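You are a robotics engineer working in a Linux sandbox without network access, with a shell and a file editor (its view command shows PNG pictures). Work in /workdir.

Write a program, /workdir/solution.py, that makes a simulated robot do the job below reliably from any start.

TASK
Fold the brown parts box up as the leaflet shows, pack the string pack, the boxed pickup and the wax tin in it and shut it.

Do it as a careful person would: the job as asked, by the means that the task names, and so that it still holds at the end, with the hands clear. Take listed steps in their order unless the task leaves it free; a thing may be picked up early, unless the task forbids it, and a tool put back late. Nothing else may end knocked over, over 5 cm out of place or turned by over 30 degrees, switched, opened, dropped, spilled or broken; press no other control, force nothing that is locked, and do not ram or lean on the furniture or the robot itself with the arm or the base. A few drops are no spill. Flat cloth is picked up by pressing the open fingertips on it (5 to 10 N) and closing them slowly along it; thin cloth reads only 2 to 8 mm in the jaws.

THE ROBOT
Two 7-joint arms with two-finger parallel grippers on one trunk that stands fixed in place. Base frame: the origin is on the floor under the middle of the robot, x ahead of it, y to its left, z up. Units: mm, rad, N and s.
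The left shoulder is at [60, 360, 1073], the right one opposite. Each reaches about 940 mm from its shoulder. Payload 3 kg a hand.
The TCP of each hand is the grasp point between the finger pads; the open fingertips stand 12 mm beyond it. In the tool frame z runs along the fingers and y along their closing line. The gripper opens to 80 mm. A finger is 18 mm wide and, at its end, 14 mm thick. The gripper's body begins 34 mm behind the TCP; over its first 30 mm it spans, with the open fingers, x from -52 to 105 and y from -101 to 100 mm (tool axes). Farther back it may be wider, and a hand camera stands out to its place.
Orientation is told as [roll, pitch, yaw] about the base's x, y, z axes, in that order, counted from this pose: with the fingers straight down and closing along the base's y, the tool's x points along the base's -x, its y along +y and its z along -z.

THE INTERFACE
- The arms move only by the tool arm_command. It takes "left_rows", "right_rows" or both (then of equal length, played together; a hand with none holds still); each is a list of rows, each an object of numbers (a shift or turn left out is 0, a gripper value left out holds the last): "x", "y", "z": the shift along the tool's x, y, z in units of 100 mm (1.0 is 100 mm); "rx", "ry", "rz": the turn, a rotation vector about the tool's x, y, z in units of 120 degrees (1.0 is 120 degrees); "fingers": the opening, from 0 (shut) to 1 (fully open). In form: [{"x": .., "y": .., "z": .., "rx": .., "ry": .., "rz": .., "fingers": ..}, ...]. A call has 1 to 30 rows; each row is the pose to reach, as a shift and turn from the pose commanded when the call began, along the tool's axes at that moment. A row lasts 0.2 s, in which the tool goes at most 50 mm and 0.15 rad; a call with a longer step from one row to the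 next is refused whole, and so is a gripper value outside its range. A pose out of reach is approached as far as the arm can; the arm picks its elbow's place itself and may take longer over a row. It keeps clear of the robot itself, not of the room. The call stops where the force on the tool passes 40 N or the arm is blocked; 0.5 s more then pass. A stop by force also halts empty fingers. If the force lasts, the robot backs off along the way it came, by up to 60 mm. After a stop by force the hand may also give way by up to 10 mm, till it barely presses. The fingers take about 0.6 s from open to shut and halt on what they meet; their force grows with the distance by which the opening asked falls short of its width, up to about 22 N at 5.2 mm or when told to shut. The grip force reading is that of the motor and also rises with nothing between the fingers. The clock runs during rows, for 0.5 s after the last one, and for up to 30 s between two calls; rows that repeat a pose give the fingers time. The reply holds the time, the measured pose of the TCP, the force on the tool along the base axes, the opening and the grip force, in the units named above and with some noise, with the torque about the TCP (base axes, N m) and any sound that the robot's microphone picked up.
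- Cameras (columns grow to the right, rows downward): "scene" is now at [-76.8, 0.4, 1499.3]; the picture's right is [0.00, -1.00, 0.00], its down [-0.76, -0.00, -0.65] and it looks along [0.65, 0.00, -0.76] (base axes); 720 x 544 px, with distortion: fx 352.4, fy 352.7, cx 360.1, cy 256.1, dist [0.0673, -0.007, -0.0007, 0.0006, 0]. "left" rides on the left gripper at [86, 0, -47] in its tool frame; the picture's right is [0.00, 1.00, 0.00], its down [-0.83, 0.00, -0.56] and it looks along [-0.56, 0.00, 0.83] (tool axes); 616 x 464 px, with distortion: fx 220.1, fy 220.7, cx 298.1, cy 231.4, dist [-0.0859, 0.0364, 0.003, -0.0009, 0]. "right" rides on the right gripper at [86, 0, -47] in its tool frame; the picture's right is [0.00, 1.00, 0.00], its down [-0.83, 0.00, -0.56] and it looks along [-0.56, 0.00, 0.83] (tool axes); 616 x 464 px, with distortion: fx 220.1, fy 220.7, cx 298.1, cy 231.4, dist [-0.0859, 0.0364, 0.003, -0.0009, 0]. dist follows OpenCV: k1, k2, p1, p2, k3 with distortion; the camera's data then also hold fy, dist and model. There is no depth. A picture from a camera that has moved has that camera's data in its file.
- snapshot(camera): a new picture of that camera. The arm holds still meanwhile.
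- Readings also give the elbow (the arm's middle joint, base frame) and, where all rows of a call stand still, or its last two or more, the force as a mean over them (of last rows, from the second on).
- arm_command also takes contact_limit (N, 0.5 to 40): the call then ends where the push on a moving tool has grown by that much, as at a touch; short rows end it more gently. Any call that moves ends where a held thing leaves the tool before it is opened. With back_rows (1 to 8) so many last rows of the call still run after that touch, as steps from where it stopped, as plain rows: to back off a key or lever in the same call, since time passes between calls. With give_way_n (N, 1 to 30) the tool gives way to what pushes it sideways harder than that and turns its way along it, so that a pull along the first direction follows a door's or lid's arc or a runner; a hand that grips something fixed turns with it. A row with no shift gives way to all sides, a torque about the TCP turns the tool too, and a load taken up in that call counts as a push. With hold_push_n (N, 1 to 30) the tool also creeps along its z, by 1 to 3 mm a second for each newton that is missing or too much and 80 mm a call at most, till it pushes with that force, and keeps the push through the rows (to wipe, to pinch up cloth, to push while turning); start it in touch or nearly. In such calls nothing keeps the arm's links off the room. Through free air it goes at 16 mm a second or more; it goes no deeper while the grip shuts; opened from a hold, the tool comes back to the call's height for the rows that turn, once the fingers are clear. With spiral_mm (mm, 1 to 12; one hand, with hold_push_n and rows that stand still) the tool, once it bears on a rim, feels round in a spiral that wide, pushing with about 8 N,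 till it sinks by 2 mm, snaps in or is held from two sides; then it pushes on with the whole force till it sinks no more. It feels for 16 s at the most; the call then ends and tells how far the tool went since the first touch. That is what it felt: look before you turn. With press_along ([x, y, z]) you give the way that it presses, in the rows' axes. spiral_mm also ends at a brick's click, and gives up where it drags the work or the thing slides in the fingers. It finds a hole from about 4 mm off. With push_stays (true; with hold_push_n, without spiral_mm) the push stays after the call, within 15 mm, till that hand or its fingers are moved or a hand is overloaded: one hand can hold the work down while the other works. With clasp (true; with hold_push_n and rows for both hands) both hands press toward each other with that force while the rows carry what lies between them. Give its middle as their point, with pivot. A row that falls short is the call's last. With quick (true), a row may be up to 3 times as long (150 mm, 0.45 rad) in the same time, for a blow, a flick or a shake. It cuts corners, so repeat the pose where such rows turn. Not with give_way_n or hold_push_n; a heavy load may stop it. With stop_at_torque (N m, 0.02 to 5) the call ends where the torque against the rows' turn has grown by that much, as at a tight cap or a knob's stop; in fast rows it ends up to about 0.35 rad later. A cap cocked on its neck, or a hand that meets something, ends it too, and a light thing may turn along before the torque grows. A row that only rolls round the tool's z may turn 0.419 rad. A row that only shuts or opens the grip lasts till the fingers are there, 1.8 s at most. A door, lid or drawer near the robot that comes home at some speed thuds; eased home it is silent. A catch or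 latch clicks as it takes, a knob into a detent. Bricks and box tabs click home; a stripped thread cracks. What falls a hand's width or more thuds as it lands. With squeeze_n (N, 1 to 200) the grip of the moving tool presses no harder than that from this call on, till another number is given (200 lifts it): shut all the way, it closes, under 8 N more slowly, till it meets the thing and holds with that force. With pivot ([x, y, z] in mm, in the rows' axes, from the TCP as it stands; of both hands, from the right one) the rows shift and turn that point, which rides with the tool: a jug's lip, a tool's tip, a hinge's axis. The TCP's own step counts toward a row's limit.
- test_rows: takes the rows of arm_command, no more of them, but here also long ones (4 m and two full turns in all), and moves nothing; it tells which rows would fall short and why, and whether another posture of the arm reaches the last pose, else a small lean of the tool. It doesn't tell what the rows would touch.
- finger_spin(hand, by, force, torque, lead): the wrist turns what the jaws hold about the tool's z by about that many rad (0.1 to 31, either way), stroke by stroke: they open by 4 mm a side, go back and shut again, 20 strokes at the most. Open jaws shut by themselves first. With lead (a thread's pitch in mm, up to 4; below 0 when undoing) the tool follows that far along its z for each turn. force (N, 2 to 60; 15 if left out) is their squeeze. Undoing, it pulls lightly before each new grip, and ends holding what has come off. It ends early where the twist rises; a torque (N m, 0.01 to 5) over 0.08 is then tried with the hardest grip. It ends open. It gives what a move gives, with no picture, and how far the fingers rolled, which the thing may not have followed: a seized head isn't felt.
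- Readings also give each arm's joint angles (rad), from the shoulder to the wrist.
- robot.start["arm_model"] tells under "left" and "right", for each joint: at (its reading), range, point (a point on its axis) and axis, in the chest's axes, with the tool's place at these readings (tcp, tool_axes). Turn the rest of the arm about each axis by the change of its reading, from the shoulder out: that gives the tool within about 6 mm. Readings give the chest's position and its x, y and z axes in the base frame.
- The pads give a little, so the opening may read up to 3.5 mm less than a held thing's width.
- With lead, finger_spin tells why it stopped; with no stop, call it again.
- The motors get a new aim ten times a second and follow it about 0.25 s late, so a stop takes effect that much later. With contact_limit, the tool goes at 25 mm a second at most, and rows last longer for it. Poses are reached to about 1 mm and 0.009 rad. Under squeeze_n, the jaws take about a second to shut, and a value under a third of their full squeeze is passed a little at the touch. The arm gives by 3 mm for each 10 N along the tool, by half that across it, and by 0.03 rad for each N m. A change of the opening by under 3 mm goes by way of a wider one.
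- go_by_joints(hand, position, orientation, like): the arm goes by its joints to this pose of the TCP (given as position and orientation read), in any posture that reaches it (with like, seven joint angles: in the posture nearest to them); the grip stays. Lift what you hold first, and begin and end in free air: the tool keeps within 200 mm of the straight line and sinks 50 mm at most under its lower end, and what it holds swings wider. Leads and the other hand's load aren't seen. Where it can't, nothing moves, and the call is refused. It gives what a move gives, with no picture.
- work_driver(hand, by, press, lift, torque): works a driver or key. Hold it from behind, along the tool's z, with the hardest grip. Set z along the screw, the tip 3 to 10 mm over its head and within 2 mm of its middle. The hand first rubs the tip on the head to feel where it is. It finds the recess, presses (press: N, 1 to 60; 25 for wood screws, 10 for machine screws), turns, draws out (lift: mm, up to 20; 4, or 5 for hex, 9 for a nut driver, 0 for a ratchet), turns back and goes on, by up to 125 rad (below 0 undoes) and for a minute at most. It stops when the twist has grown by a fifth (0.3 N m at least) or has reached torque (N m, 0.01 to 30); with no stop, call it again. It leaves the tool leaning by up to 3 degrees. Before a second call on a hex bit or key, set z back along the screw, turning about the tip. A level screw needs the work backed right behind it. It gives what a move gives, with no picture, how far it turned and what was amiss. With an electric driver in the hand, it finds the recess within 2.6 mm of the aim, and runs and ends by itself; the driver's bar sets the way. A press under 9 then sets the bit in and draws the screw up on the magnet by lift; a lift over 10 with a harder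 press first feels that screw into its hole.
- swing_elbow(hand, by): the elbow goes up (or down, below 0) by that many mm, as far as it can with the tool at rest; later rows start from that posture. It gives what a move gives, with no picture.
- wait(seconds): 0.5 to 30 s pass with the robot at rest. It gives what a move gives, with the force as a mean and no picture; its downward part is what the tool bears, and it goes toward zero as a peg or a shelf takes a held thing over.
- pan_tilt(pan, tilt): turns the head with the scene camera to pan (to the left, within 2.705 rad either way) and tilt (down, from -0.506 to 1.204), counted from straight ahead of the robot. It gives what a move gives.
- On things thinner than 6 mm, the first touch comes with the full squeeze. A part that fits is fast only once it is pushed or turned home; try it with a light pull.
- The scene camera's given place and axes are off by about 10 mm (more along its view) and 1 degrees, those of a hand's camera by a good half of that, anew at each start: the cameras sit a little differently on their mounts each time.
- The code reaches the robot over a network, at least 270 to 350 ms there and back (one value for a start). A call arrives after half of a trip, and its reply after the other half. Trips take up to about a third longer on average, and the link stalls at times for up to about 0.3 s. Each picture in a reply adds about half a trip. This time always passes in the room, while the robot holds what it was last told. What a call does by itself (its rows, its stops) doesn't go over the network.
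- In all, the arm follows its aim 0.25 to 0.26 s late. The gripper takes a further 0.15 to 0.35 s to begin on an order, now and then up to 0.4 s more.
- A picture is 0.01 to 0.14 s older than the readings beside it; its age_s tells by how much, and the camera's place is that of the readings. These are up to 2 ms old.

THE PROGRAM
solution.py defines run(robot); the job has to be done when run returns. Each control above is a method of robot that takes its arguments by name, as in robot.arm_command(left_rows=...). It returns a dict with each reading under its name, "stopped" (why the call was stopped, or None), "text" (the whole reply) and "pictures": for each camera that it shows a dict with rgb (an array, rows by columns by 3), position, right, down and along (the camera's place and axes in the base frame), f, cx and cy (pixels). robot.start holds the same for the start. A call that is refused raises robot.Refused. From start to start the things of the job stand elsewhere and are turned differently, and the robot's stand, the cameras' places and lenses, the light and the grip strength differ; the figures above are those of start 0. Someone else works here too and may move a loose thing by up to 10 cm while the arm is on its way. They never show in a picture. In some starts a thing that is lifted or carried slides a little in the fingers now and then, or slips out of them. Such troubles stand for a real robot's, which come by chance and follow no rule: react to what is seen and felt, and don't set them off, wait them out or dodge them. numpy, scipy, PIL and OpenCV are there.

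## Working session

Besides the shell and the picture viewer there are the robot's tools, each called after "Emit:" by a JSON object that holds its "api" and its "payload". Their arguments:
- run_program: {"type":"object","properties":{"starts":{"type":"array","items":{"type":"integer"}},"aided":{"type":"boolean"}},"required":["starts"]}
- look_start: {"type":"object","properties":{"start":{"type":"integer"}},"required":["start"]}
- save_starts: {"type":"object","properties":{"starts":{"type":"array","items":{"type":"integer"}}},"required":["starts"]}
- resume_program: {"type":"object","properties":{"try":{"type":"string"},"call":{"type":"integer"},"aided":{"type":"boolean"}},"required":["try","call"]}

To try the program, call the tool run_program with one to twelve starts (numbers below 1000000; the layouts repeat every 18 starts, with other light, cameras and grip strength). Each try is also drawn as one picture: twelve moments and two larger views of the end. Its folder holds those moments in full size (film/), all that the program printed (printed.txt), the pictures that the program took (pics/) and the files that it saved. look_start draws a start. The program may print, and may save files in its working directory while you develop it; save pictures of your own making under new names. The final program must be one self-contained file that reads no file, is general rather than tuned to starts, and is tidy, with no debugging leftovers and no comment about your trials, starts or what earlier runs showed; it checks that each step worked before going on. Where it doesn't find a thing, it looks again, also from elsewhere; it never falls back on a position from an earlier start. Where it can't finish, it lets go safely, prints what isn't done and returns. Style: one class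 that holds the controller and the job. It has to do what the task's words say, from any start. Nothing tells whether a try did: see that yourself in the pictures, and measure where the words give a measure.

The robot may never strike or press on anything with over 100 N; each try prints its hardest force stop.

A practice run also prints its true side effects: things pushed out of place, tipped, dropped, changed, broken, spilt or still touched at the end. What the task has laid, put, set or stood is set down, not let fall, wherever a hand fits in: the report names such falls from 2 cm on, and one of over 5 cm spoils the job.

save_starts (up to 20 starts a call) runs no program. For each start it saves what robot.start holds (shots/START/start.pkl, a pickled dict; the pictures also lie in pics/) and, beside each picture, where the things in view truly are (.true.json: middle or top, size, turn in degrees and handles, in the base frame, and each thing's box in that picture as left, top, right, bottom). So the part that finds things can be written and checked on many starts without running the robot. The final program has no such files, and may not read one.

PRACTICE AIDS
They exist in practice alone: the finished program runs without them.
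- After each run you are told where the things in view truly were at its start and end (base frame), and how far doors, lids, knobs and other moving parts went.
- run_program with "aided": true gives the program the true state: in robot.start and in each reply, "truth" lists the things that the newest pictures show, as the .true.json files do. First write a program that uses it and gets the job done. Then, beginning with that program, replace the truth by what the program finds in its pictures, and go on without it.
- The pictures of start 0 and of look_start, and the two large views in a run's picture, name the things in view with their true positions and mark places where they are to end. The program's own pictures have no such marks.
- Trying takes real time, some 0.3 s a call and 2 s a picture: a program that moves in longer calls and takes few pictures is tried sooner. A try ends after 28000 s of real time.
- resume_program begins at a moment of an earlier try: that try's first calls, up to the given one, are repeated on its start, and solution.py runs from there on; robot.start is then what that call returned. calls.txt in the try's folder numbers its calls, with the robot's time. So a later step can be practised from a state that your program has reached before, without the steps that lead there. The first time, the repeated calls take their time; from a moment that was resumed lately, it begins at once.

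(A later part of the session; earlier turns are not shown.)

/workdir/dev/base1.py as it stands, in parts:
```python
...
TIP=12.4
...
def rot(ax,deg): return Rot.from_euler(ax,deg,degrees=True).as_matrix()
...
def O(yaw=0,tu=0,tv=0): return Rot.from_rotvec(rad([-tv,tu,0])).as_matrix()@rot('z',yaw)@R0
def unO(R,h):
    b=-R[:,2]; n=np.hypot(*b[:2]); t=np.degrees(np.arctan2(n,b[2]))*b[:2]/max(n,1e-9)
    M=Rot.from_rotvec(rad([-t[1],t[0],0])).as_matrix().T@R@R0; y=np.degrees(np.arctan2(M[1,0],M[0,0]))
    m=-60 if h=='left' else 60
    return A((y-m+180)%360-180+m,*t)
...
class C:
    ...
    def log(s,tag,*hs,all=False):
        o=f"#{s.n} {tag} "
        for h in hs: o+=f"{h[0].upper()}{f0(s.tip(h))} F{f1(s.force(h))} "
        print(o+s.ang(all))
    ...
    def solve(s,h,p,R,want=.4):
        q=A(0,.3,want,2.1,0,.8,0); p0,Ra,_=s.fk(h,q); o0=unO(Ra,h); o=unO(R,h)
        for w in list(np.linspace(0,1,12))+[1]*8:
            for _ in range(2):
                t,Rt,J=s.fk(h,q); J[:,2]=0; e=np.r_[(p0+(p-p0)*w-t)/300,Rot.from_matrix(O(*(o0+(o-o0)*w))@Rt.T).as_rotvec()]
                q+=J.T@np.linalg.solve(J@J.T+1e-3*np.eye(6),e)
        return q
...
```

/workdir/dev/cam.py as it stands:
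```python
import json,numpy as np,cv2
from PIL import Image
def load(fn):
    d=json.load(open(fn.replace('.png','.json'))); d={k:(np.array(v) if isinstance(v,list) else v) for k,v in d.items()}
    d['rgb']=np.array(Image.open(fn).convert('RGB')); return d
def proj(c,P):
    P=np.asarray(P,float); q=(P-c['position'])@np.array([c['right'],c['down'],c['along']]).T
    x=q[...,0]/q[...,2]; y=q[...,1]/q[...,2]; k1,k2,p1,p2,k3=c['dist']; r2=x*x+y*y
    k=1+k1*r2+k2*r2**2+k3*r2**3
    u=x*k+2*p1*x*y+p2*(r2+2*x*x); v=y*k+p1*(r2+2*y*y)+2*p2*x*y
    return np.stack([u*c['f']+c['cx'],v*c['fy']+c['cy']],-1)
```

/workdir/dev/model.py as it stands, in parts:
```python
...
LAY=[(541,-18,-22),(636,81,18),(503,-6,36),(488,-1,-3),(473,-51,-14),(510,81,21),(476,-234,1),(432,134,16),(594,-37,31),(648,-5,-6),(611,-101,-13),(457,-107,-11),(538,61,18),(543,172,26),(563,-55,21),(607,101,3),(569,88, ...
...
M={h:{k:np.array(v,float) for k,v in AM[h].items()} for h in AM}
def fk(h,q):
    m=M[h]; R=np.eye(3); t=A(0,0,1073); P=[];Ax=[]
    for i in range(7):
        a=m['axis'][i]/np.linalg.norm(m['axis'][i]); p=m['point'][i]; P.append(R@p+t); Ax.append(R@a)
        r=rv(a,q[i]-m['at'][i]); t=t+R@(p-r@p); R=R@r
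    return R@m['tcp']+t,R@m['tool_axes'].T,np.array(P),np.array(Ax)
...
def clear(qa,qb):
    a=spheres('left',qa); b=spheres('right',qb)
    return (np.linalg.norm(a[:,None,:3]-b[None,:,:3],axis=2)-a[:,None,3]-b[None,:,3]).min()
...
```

Emit:
{"api": "resume_program", "payload": {"try": "030_start3", "call": 333, "aided": true}}

```text
start 3: the program ran to its end; ended at 884 s after 64 calls; force stops 0; side effects: none; picture: runs/037_start3/film.png
truly, at the start (base frame, mm): brown parts box middle [488.0, -1.0, 741.0], turned -3.0 degrees; string pack middle [741.0, 136.0, 748.0], turned 98.0 degrees; brown parts box inside top [488.0, 1.0, 743.0], turned -3.0 degrees; boxed pickup middle [748.0, 3.0, 750.0], turned 65.0 degrees; wax tin middle [707.0, -123.0, 749.0], turned -172.0 degrees; brown parts box right lid wing middle [592.0, 185.0, 741.0], turned to 0.0 degrees (shut 90.0, open 0.0); brown parts box lid flap middle [500.0, 273.0, 741.0], turned to 0.0 degrees (shut 90.0, open 0.0); brown parts box lid middle [496.0, 186.0, 741.0], turned to -0.0 degrees (shut 90.0, open 0.0); brown parts box right back ear middle [598.0, 90.0, 741.0], turned to 0.0 degrees (shut 90.0, open 0.0); brown parts box inner wall middle [481.0, -152.0, 741.0], turned to 0.0 degrees (shut 90.0, open 0.0); brown parts box wall top middle [482.0, -125.0, 741.0], turned to -0.0 degrees (shut 90.0, open 0.0); brown parts box back wall middle [492.0, 95.0, 741.0], turned to -0.0 degrees (shut 90.0, open 0.0); brown parts box front wall middle [483.0, -97.0, 741.0], turned to -0.0 degrees (shut 90.0, open 0.0); brown parts box right front ear middle [589.0, -103.0, 741.0], turned to -0.0 degrees (shut 90.0, open 0.0); brown parts box left lid wing middle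 [401.0, 194.0, 741.0], turned to 0.0 degrees (shut 90.0, open 0.0); pin block middle [768.0, 465.0, 749.0], turned -90.0 degrees
truly, at the end (base frame, mm): brown parts box middle [500.0, -11.0, 741.0], turned 2.0 degrees; string pack middle [460.0, -4.0, 751.0], turned 92.0 degrees; brown parts box inside top [500.0, -10.0, 743.0], turned 2.0 degrees; boxed pickup middle [750.0, -1.0, 750.0], turned 65.0 degrees; wax tin middle [707.0, -124.0, 749.0], turned -171.0 degrees; brown parts box lid flap middle [492.0, 206.0, 872.0], turned to 50.0 degrees (shut 90.0, open 0.0); brown parts box lid middle [494.0, 152.0, 812.0], turned to -0.5 degrees (shut 90.0, open 0.0); brown parts box left lid wing middle [419.0, 140.0, 828.0], turned to 94.6 degrees (shut 90.0, open 0.0); brown parts box right lid wing middle [570.0, 146.0, 828.0], turned to 92.8 degrees (shut 90.0, open 0.0); locating pin middle [746.0, 465.0, 762.0], turned 90.0 degrees; pin block middle [768.0, 465.0, 749.0], turned -90.0 degrees; brown parts box wall top middle [503.0, -80.0, 791.0], turned to 83.8 degrees (shut 90.0, open 0.0); brown parts box back wall middle [497.0, 80.0, 757.0], turned to 37.6 degrees (shut 90.0, open 0.0); brown parts box front wall middle [503.0, -83.0, 766.0], turned to 89.4 degrees (shut 90.0, open 0.0); locating pin middle [790.0, 465.0, 762.0], turned 90.0 degrees; brown parts box inner wall middle [503.0, -76.0, 767.0], turned to 95.3 degrees (shut 90.0, open 0.0)
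truly, parts that move: brown parts box right lid wing turns from 90 (shut) to 0 (open) degrees: 0 at the start, 0 to 92.8 on the way, 92.8 at the end; brown parts box lid flap turns from 90 (shut) to 0 (open) degrees: 0 at the start, 0 to 50 on the way, 50 at the end; brown parts box lid turns from 90 (shut) to 0 (open) degrees: -0 at the start, -0.5 to -0 on the way, -0.5 at the end; brown parts box right back ear turns from 90 (shut) to 0 (open) degrees: 0 at the start, 0 to 95.5 on the way, 95.5 at the end; brown parts box inner wall turns from 90 (shut) to 0 (open) degrees: 0 at the start, 0 to 95.3 on the way, 95.3 at the end; brown parts box wall top turns from 90 (shut) to 0 (open) degrees: -0 at the start, -0 to 83.8 on the way, 83.8 at the end; brown parts box back wall turns from 90 (shut) to 0 (open) degrees: -0 at the start, -0 to 37.7 on the way, 37.6 at the end; brown parts box front wall turns from 90 (shut) to 0 (open) degrees: -0 at the start, -0 to 89.4 on the way, 89.4 at the end
52.0
string pack weight [-0.05, 1.3, 0.2]
#24 placed L[-23 8 10] F[0.4 0.5 0.0] box[-1 1 1]y2t0 Ls=91 Rs=90 LBe=96 RBe=96 F=89 T=84 I=95 B=38 Lw=95 Rw=93 
#25 open L[-23 8 10] F[-0.0 -0.5 1.3] box[-1 1 1]y2t0 
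#30 push L[22 7 9] F[-0.3 -0.1 -0.4] box[-1 1 1]y2t0 LFe=90 RFe=90 
[-22.7   8.9  11. ]
#32 pushed L[0 9 10] F[0.6 -0.4 0.3] box[-1 1 1]y2t0 
[-40.7   9.5  11. ]
45.6
boxed pickup weight [-0.42, -0.58, 1.4]
48.2
wax tin weight [0.1, 0.1, 0.8]
```

```bash
cd /workdir
for r in 013 016 026 031 032 037; do echo $r $(ls runs/${r}_start3/pics/*.png | xargs -n1 basename | tr '\n' ' '); done; cat runs/037_start3/pics/$(ls runs/037_start3/pics | grep left.json | tail -1)
```

```text
013 111_right.png 150_left.png
016
026 240_right.png
031 396_scene.png 397_scene.png 410_right.png 413_right.png 415_right.png 417_right.png 419_right.png 421_right.png 423_right.png 425_right.png 430_right.png 435_right.png 437_right.png 439_right.png 442_right.png 444_right.png 446_right.png 450_right.png 453_right.png
032 419_right.png 420_right.png 422_right.png 424_right.png 426_right.png 428_right.png 436_right.png 438_right.png 441_right.png 443_right.png 445_right.png 449_right.png 452_right.png
037 397_scene.png 403_scene.png 411_left.png 428_left.png 430_left.png 433_scene.png 441_left.png 449_scene.png 457_right.png
{"position": [786.7, 79.3, 822.5], "right": [0.9066, -0.4219, 0.0049], "down": [-0.3518, -0.7493, 0.5611], "along": [-0.233, -0.5105, -0.8277], "f": 220.1, "cx": 298.1, "cy": 231.4, "fy": 220.7, "dist": [-0.0859, 0.0364, 0.003, -0.0009, 0], "model": "radial", "age_s": 0.016}ls: cannot access 'runs/016_start3/pics/*.png': No such file or directory
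basename: missing operand
Try 'basename --help' for more information.
```

```bash
cd /workdir; cat > dev/mont.py <<'E'
import sys,numpy as np
from PIL import Image
fs=sys.argv[2:]; n=int(sys.argv[1]); ims=[np.array(Image.open(f).convert('RGB').resize((616,464))) for f in fs]
while len(ims)%n: ims.append(0*ims[0])
Image.fromarray(np.vstack([np.hstack(ims[i:i+n]) for i in range(0,len(ims),n)])).save('/tmp/m.png')
E
python3 dev/mont.py 3 runs/013_start3/pics/111_right.png runs/013_start3/pics/150_left.png runs/037_start3/pics/430_left.png runs/037_start3/pics/441_left.png runs/032_start3/pics/452_right.png runs/032_start3/pics/428_right.png
```

```text
(no output)
```

View /tmp/m.png

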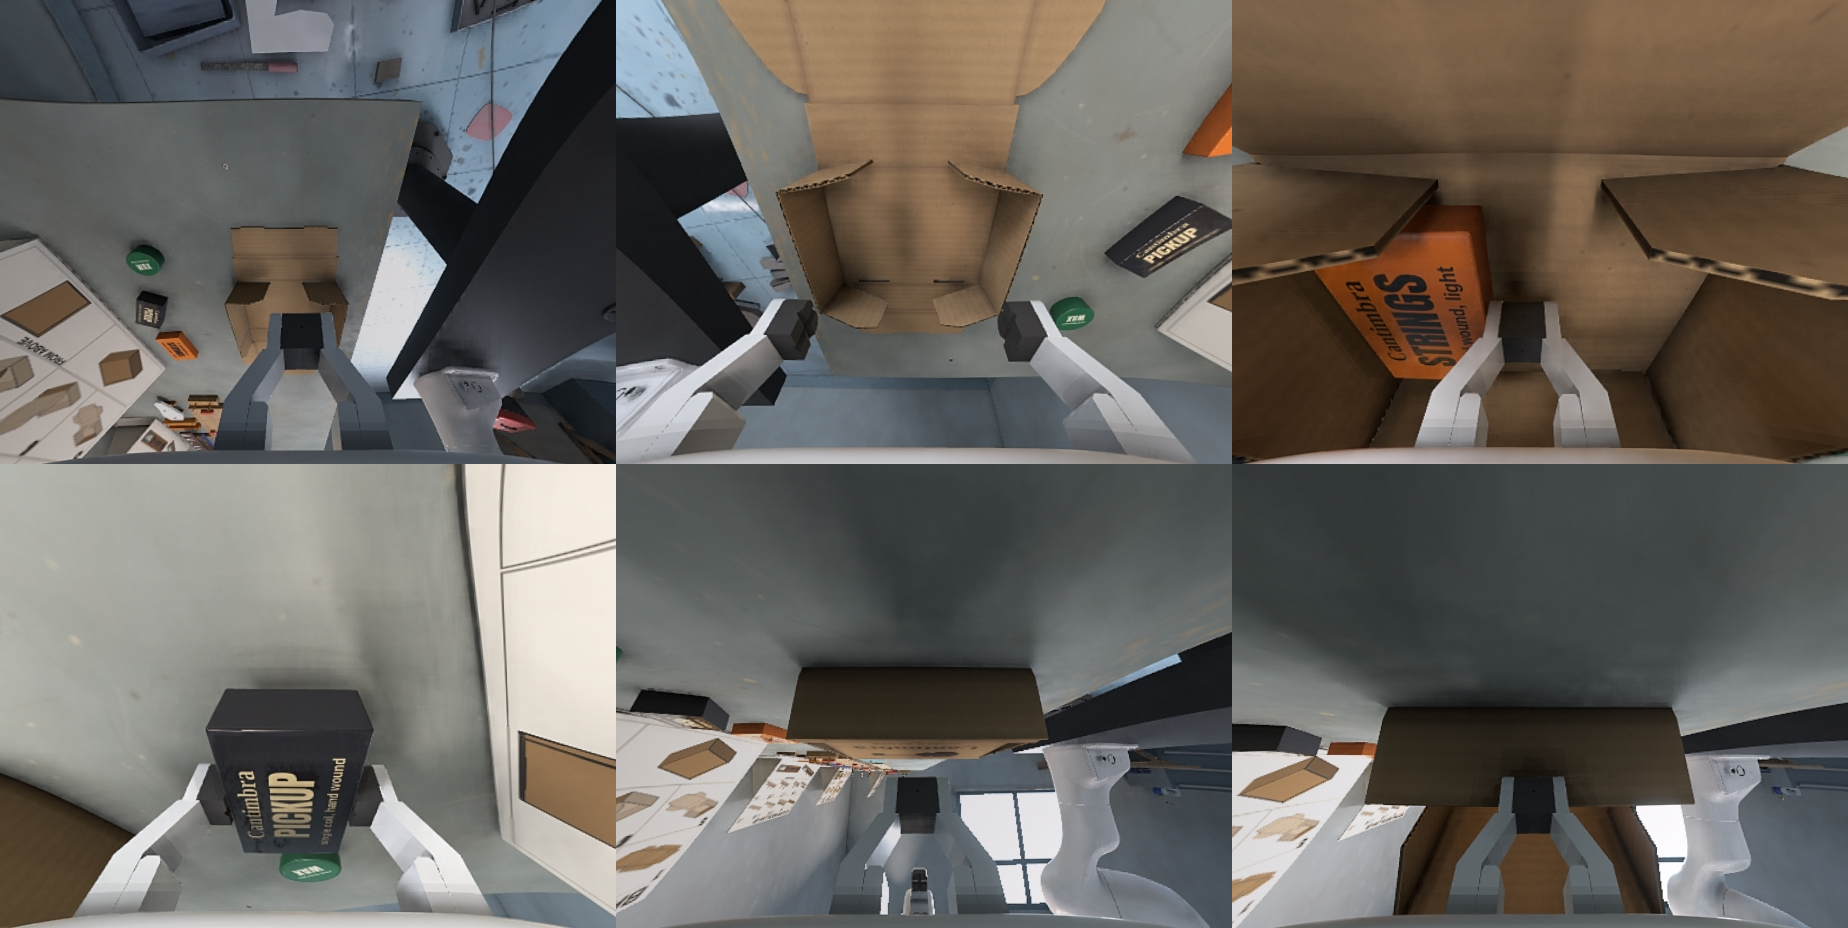

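```bash
cd /workdir/dev; cat > ev2.py <<'E'
from model import *
def ikf(h,lay,tip,o,want=.4):
    q=A(0,.3,want,2.1,0,.8,0); p0,Ra=fk(h,q)[:2]; B=rot('z',lay[2]); R=B@O(*o); p=A(lay[0],lay[1],740)+B@A(*tip)-TIP*R[:,2]
    o0=unO(Ra,h); o1=unO(R,h)
    for w in list(np.linspace(0,1,8))+[1]*6:
        t,Rt,P,Ax=fk(h,q); J=np.r_[np.cross(Ax,t-P).T/300,Ax.T]; J[:,2]=0
        e=np.r_[(p0+(p-p0)*w-t)/300,Rot.from_matrix(O(*(o0+(o1-o0)*w))@Rt.T).as_rotvec()]
        q+=J.T@np.linalg.solve(J@J.T+1e-3*np.eye(6),e)
    return q,np.linalg.norm(e)
def ev2(name,L,R,lays,wl=.4,wr=.4,pr=True):
    o=[];c=[]
    for lay in lays:
        qa,ea=ikf('left',lay,*L,wl); qb,eb=ikf('right',lay,*R,wr); fl=''
        for h,q,e in(('left',qa,ea),('right',qb,eb)):
            m=np.minimum(q-M[h]['range'][:,0],M[h]['range'][:,1]-q)
            if e>.01: fl+=h[0].upper()+'!'
            elif m.min()<.12: fl+=h[0]+str(m.argmin()+1)
            elif q[3]<.75: fl+=h[0]+'~'
        c.append(clear(qa,qb)-(50 if fl else 0)); o.append(f'{clear(qa,qb):.0f}{fl}')
    if pr: print(f'{name:14s}',' '.join(f'{x:>5s}' for x in o))
    return min(c)
if __name__=='__main__':
    ev2('near lift',((50,40,3),(0,20,18)),((-100,45,50),(0,0,-12)),LAY)
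    ev2('near fold',((50,40,3),(0,20,18)),((-68,-29,21),(0,-10,-20)),LAY)
    for yaw in (0,10):
        L=[(x,y,yaw) for x in (430,500,570,640) for y in (-100,-40,20,80)]; print(yaw,[l[:2] for l in L])
        ev2('far lift',((144,-25,3),(-180,0,12)),((-42,-20,3),(0,0,-18)),L)
        ev2('far fold',((68,29,21),(-180,10,20)),((-42,-20,3),(0,0,-18)),L)
        ev2('ear f',((0,180,3),(-90,0,5)),((50,-42,14),(35,0,0)),L)
        ev2('ear b',((-50,42,14),(-145,0,0)),((0,-160,3),(90,0,-5)),L)
        ev2('ear b far0',((92,109,14),(-180,5,0)),((0,-160,3),(90,0,-5)),L)
        ev2('ear f far0',((0,180,3),(-90,0,5)),((92,-109,14),(180,5,0)),L)
        ev2('front',((0,45,3),(-90,0,0)),((0,-80,62),(90,0,-10)),L)
        ev2('roll',((0,215,3),(-90,0,8)),((0,-60,10),(0,0,0)),L)
        ev2('earpinch',((0,215,3),(-90,0,8)),((70,102,12),(90,0,0)),L)
        ev2('nwing',((52,230,3),(0,25,18)),((-49,219,13),(0,-5,-12)),L)
        ev2('fwing',((49,190,16),(-180,8,18)),((-45,205,3),(0,-5,-12)),L)
        ev2('flap',((0,262,28),(-90,0,0)),((0,132,3),(90,0,0)),L)
E
python3 ev2.py
```

```text
near lift         32    41    41    41    41    41    41    41    41    33  26l~    41    41    41    41    41    41    41
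near fold       43r7    43    43    43    43    43    43    43    43    43  43l~  42r5    43    43    43    43    43    31
0 [(430, -100), (430, -40), (430, 20), (430, 80), (500, -100), (500, -40), (500, 20), (500, 80), (570, -100), (570, -40), (570, 20), (570, 80), (640, -100), (640, -40), (640, 20), (640, 80)]
far lift         -17     2    31    22    14    31    25    18    26    24    19    13  28L!  18L!  11l~     9
far fold         -32   -11    36    52    11    40    52    52    52    52    52    52    52    52    52    52
ear f             91    91    91    91    91    91    91    91    91    91    91    91    91    91    91    91
ear b             71    71    71    71    71    71    71    71    71    71    71    71    71    71    71    71
ear b far0       147   147   147   147   147   147   147   147   147   147   147   147   147   147   147   147
ear f far0       167   167   167   167   167   167   167   167   167   167   167   167   167   167   167   167
front             42    42    42    42    42    42    42    42    42    42    42    42    42    42    42    42
roll             134   134   134   135   134   134   134   134   134   134   134   134   134   134   134   134
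earpinch          44    44    44    44    44    44    44    44    44    44    44  31r~    44    42  31R! 163R!
nwing             11    11    11    11    11    11    11    11    11    11    11    11    11    11    11  16R!
fwing            -19   -13    -9    -5   -22   -21   -16   -12   -22   -24   -22   -19   -22   -25   -25 -23r~
flap              31    31    31    31    31    31    31    31    31    31    31    31    31    31    31  36R!
10 [(430, -100), (430, -40), (430, 20), (430, 80), (500, -100), (500, -40), (500, 20), (500, 80), (570, -100), (570, -40), (570, 20), (570, 80), (640, -100), (640, -40), (640, 20), (640, 80)]
far lift           3    19    45    38    32    49    41    32    44    40    33    26  39L!  26L!    25    20
far fold         -23    -6    33    52    15    35    52    52    47    52    52    52    52    52    52    52
ear f             91    91    91    91    91    91    91    91    91    91    91    91    91    91    91    91
ear b             71    71    71    71    71    71    71    71    71    71    71    71    71    71    71    71
ear b far0       147   147   147   147   147   147   147   147   147   147   147   147   147   147   147   147
ear f far0       167   167   167   167   167   167   167   167   167   167   167   167   166   167   167   167
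front             37    42    42    42    42    42    42    42    42    42    42    42    42    42    42    42
roll             134   135   134   134   134   134   134   134   134   134   134   134   134   134   134   134
earpinch          44    24    44    44    44    44    44    44    44    44    44    42    44    44  36r~  31R!
nwing             11    11    11    11    11    11    11    11    11    11    11    11    11    11    11    11
fwing            -15    -9    -5  -4l7   -21   -20   -15   -11   -18   -22   -22   -20   -15   -21   -23   -24
flap              31    31    31    31    31    31    31    31    31    31    31    31    31    31    31  27r~
```

```bash
cd /workdir/dev; cat > ev3.py <<'E'
from ev2 import *
L=[(430,20,0),(430,60,0),(500,0,0),(500,50,0),(570,0,0),(570,50,0),(630,20,0),(630,40,0),(500,30,10),(600,30,10)]
for wl,wr in ((.4,.4),(0,.4),(.4,0),(.4,.8),(0,.8),(.8,.4),(.8,.8)):
    ev2(f'fwing {wl} {wr}',((49,222,14),(-180,8,20)),((-45,203,6),(0,-5,-18)),L,wl,wr)
ev2('fwing lift',((130,205,3),(-180,0,12)),((-45,203,6),(0,-5,-18)),L)
ev2('fwing arc',((95,205,43),(-180,0,12)),((-45,203,6),(0,-5,-18)),L)
ev2('fwing arc',((95,205,43),(-180,0,18)),((-45,203,6),(0,-5,-18)),L)
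ev2('fwing arc',((95,215,43),(-180,0,18)),((-45,203,6),(0,-5,-20)),L)
ev2('fwing arc y',((95,205,43),(-150,0,12)),((-45,203,6),(30,-5,-18)),L)
ev2('fwing y',((49,222,14),(-150,8,16)),((-45,203,6),(30,-5,-18)),L)
ev2('fwing arc y',((95,205,43),(-180,0,12)),((-45,203,6),(30,-5,-18)),L)
ev2('fwing y',((49,222,14),(-135,8,12)),((-45,203,6),(45,-5,-12)),L)
ev2('nwing',((52,225,3),(0,25,18)),((-49,195,13),(0,-5,-12)),L)
ev2('nwing',((52,215,3),(-135,8,12)),((-49,195,13),(45,-5,-8)),L)
ev2('nwing arc',((52,215,3),(-135,8,12)),((-95,205,43),(0,0,-12)),L)
E
python3 ev3.py
```

```text
fwing 0.4 0.4     30  32l7    23    24    22    21    22    21    26    23
fwing 0 0.4     36l7  36l7  31l7  35l7    25  28l7    22    23  35l7    25
fwing 0.4 0       30  32l7    23    24    22    21    22    21    26    23
fwing 0.4 0.8     30  32l7    23    24    22    21    22    21    26    23
fwing 0 0.8     36l7  36l7  31l7  35l7    25  28l7    22    23  35l7    25
fwing 0.8 0.4     36    31    36    36    36    36    36    36    36    36
fwing 0.8 0.8     36    31    36    36    36    36    36    36    36    36
fwing lift        17    19    16    16    15    15    13    13    18    18
fwing arc          5     8     3     3     3     2     2     1     4     7
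fwing arc         32  34l7    21    24    18    19    17    17    24    19
fwing arc         43  46l7    33    35    31    31    30    30    36    32
fwing arc y        5     8     3     3     3     2     2     1     4     7
fwing y           12    14    10     9    11     9    11    10    10    14
fwing arc y        5     8     3     3     3     2     2     1     4     7
fwing y          -18   -16   -20   -20   -20   -21   -21   -22   -19   -16
nwing             13    13    13    13    13    13    13    13    13    13
nwing            -25   -22   -29   -28   -29   -30   -30   -31   -28   -26
nwing arc         -1     3    -6    -4    -7    -7    -8    -8    -5    -7
```

```bash
cd /workdir; ls runs/002_start3/pics/*.png | xargs -n1 basename | tr '\n' ' '; python3 - <<'E'
import json,glob,pickle
for f in sorted(glob.glob('runs/00[12]_start*/pics/*t.json')):
    d=json.load(open(f)); print(f[5:],d['position'],d['along'])
s=pickle.load(open('shots/3/start.pkl','rb')); print(s.keys()); print({k:(v if k!='rgb' else v.dtype) for k,v in s['pictures']['scene'].items()}); print(s['chest position'] if 'chest position' in s else '')
E
```

```text
000_left.png 000_right.png 000_scene.png 003_right.png 006_right.png 008_right.png 011_right.png 013_right.png 015_right.png 019_right.png 021_right.png 024_right.png 026_right.png 002_start3/pics/000_left.json [546.4, 249.3, 1070.4] [0.5631, -0.0002, -0.8264]
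002_start3/pics/000_right.json [426.2, -244.4, 1109.5] [0.5632, -0.0006, -0.8264]
002_start3/pics/003_right.json [692.0, 92.7, 960.0] [0.8905, -0.0037, -0.4549]
002_start3/pics/006_right.json [691.2, 92.2, 878.4] [0.8907, -0.0035, -0.4546]
002_start3/pics/008_right.json [692.6, -29.1, 960.1] [0.8904, -0.0003, -0.4551]
002_start3/pics/011_right.json [694.7, -29.2, 880.9] [0.8907, -0.0003, -0.4546]
002_start3/pics/013_right.json [694.4, -125.5, 957.4] [0.8905, -0.0008, -0.4548]
002_start3/pics/015_right.json [692.9, -127.2, 881.3] [0.8903, -0.0004, -0.4554]
002_start3/pics/019_right.json [470.8, -100.3, 913.7] [0.0459, -0.0037, -0.999]
002_start3/pics/021_right.json [472.6, 30.9, 914.8] [0.0464, -0.0043, -0.9989]
002_start3/pics/024_right.json [472.1, 189.7, 915.5] [0.0464, -0.0041, -0.999]
002_start3/pics/026_right.json [471.0, 50.7, 1036.0] [0.0484, -0.0015, -0.9989]
dict_keys(['stopped', 'text', 't', 'left_position', 'left_orientation', 'left_contact_force', 'left_torque', 'left_grip_width', 'left_gripper_force', 'left_joint angles', 'left_elbow', 'right_position', 'right_orientation', 'right_contact_force', 'right_torque', 'right_grip_width', 'right_gripper_force', 'right_joint angles', 'right_elbow', 'chest position', 'chest axes', 'head pan, tilt', 'pictures', 'arm_model'])
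{'position': array([ -77.6,    8. , 1498.6]), 'right': array([ 0.0931, -0.9957,  0.    ]), 'down': array([-0.7624, -0.0713, -0.6432]), 'along': array([ 0.6404,  0.0599, -0.7657]), 'f': 359.8, 'cx': 360.1, 'cy': 256.1, 'fy': 360.2, 'dist': array([ 0.0673, -0.007 , -0.0007,  0.0006,  0.    ]), 'model': 'radial', 'age_s': 0.022, 'rgb': dtype('uint8')}
[0.0, 0.1, 1072.9]
```

```bash
cd /workdir/dev; cat > col.py <<'E'
from cam import *
import json
def feat(rgb):
    r,g,b=np.moveaxis(rgb.astype(float)+6,-1,0); return np.stack([np.log(r/g),np.log(g/b),np.log((r+g+b)/3)],-1)
np.set_printoptions(precision=2,suppress=True)
def at(c,P):
    p=proj(c,P).round().astype(int).reshape(-1,2); h,w=c['rgb'].shape[:2]; ok=(p[:,0]>0)&(p[:,0]<w)&(p[:,1]>0)&(p[:,1]<h)
    return np.median(feat(c['rgb'][p[ok,1],p[ok,0]]),0) if ok.any() else np.zeros(3)*np.nan
G=np.array([(a,b,0) for a in np.linspace(-1,1,9) for b in np.linspace(-1,1,9)])
for s in range(0,18):
  for k in ('scene','left') if s%2 else ('right',):
    c=load(f'../shots/{s}/pics/000_{k}.png'); T={x['name']:x for kk in ('scene','left','right') for x in json.load(open(f'../shots/{s}/pics/000_{kk}.true.json'))['things']}
    t=at(c,G*[200,280,0]+[640,120,740])
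    print(s,k[0],t,'card',at(c,G*50+T['brown parts box']['centre'])-t,*[f"{n[:3]} {at(c,G*17+T[n]['centre']+[0,0,9])-t}" for n in('string pack','boxed pickup','wax tin') if n in T])
for f,ps in (('013_start3/pics/150_left',[(500,60),(300,50),(200,260)]),('037_start3/pics/430_left',[(605,160),(300,80),(560,350),(80,200),(220,220),(240,250)]),('037_start3/pics/441_left',[(200,80),(30,350),(300,245),(250,290)]),('032_start3/pics/452_right',[(300,100),(300,240)]),('013_start3/pics/111_right',[(200,150),(280,240)])):
    F=feat(cv2.blur(load(f'../runs/{f}.png')['rgb'],(7,7))); print(f,*[F[y,x] for x,y in ps])
E
python3 col.py
```

```text
0 r [0.14 0.22 4.69] card [0.02 0.02 0.04] str [0.23 0.04 0.06] box [-0.12 -0.12 -0.37] wax [-0.23 -0.18  0.02]
1 s [0.05 0.12 4.98] card [0.17 0.2  0.09] str [ 0.35  0.38 -0.05] box [0.03 0.01 0.12] wax [-0.21  0.06 -0.08]
1 l [0.02 0.12 5.25] card [0.18 0.22 0.06] str [ 0.41  0.45 -0.24] box [ 0.02 -0.01 -1.03] wax [-0.51  0.23 -0.64]
2 r [-0.01  0.07  5.02] card [0.18 0.22 0.01] str [ 0.58  0.7  -0.03] box [ 0.06  0.02 -0.11] wax [-0.24  0.13 -0.22]
3 s [-0.03  0.02  4.93] card [ 0.19  0.21 -0.01] str [ 0.06  0.01 -0.2 ] box [-0.02 -0.02 -0.23] wax [-0.04 -0.02 -0.15]
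3 l [0.   0.05 4.78] card [ 0.21  0.22 -0.07] str [ 0.6   0.74 -0.25] box [ 0.09  0.09 -0.42] wax [-0.51  0.23 -0.59]
4 r [-0.08  0.03  5.1 ] card [ 0.18  0.21 -0.01] str [ 0.46  0.4  -0.05] box [ 0.06  0.04 -0.5 ] wax [-0.31  0.14 -0.31]
5 s [-0.03  0.04  5.18] card [ 0.19  0.21 -0.03] str [ 0.39  0.46 -0.02] box [ 0.03 -0.02 -0.63] wax [-0.03 -0.02 -0.13]
5 l [-0.03  0.04  5.12] card [ 0.19  0.21 -0.02] str [ 0.44  0.5  -0.23] box [ 0.08  0.1  -0.18] wax [-0.5   0.22 -0.47]
6 r [-0.06  0.05  5.14] card [ 0.18  0.22 -0.2 ] str [ 0.5   0.5  -0.22] box [ 0.09  0.11 -0.26] wax [-0.41  0.22 -0.5 ]
7 s [-0.05  0.01  5.03] card [ 0.21  0.22 -0.05] str [ 0.51  0.48 -0.3 ] box [ 0.07  0.02 -0.58] wax [-0.22  0.14 -0.25]
7 l [-0.05 -0.02  4.84] card [ 0.21  0.22 -0.1 ] str [nan nan nan] box [ 0.1   0.09 -0.35] wax [-0.54  0.26 -0.68]
8 r [-0.03  0.05  5.1 ] card [ 0.18  0.21 -0.09] str [ 0.51  0.43 -0.21] box [ 0.07  0.03 -0.05] wax [-0.2   0.11 -0.08]
9 s [-0.09  0.01  5.03] card [ 0.18  0.22 -0.17] str [ 0.48  0.49 -0.04] box [ 0.04 -0.03 -0.86] wax [-0.54  0.21 -0.69]
9 l [-0.09  0.01  4.92] card [ 0.2   0.22 -0.19] str [ 0.54  0.56 -0.29] box [ 0.1   0.11 -0.19] wax [-0.49  0.21 -0.49]
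10 r [-0.08  0.08  5.  ] card [ 0.19  0.21 -0.05] str [ 0.5   0.46 -0.25] box [ 0.08  0.08 -0.27] wax [-0.5   0.23 -0.51]
11 s [-0.1  -0.04  5.  ] card [ 0.2   0.22 -0.27] str [0.28 0.19 0.07] box [ 0.04  0.   -0.28] wax [-0.21  0.13 -0.31]
11 l [-0.08 -0.04  5.  ] card [ 0.2   0.22 -0.26] str [ 0.59  0.64 -0.31] box [ 0.09  0.09 -0.36] wax [-0.53  0.23 -0.66]
12 r [-0.06  0.02  5.02] card [ 0.2   0.22 -0.09] str [ 0.51  0.54 -0.12] box [ 0.08  0.08 -0.13] wax [-0.32  0.18 -0.26]
13 s [-0.09  0.03  5.  ] card [0.19 0.23 0.04] str [0.51 0.6  0.12] box [ 0.03  0.   -0.41] wax [ 0.   -0.05 -0.11]
13 l [-0.02  0.08  4.84] card [0.2  0.23 0.04] str [ 0.55  0.6  -0.16] box [ 0.1   0.11 -0.2 ] wax [-0.23  0.13 -0.22]
14 r [-0.05  0.04  4.94] card [ 0.19  0.22 -0.08] str [ 0.55  0.64 -0.17] box [ 0.09  0.1  -0.03] wax [-0.36  0.19 -0.28]
15 s [-0.04  0.06  5.14] card [0.19 0.2  0.05] str [0.37 0.33 0.05] box [ 0.03  0.02 -0.1 ] wax [-0.14  0.09 -0.17]
15 l [-0.06  0.04  4.97] card [0.18 0.2  0.06] str [ 0.48  0.49 -0.09] box [ 0.07  0.1  -0.11] wax [-0.39  0.18 -0.31]
16 r [-0.04  0.03  4.66] card [0.21 0.22 0.06] str [ 0.58  0.55 -0.15] box [ 0.09  0.09 -0.41] wax [-0.41  0.22 -0.37]
17 s [-0.02 -0.01  4.99] card [ 0.19  0.23 -0.09] str [ 0.47  0.48 -0.19] box [-0.01 -0.03 -0.42] wax [-0.14  0.08 -0.35]
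17 l [-0.04 -0.01  4.99] card [ 0.21  0.23 -0.19] str [ 0.57  0.72 -0.34] box [ 0.1   0.12 -0.39] wax [-0.48  0.24 -0.61]
013_start3/pics/150_left [0.01 0.04 4.98] [0.2  0.28 4.85] [0.27 0.35 4.12]
037_start3/pics/430_left [-0.01  0.06  5.02] [0.23 0.29 4.54] [0.3  0.39 4.09] [0.23 0.29 4.22] [0.67 0.67 3.86] [0.68 0.75 4.18]
037_start3/pics/441_left [-0.01  0.05  5.14] [0.2  0.36 4.12] [ 0.03 -0.03  4.07] [ 0.02 -0.08  3.94]
032_start3/pics/452_right [-0.08  0.    4.13] [0.15 0.26 3.76]
013_start3/pics/111_right [-0.04  0.01  4.64] [0.19 0.24 4.6 ]
```

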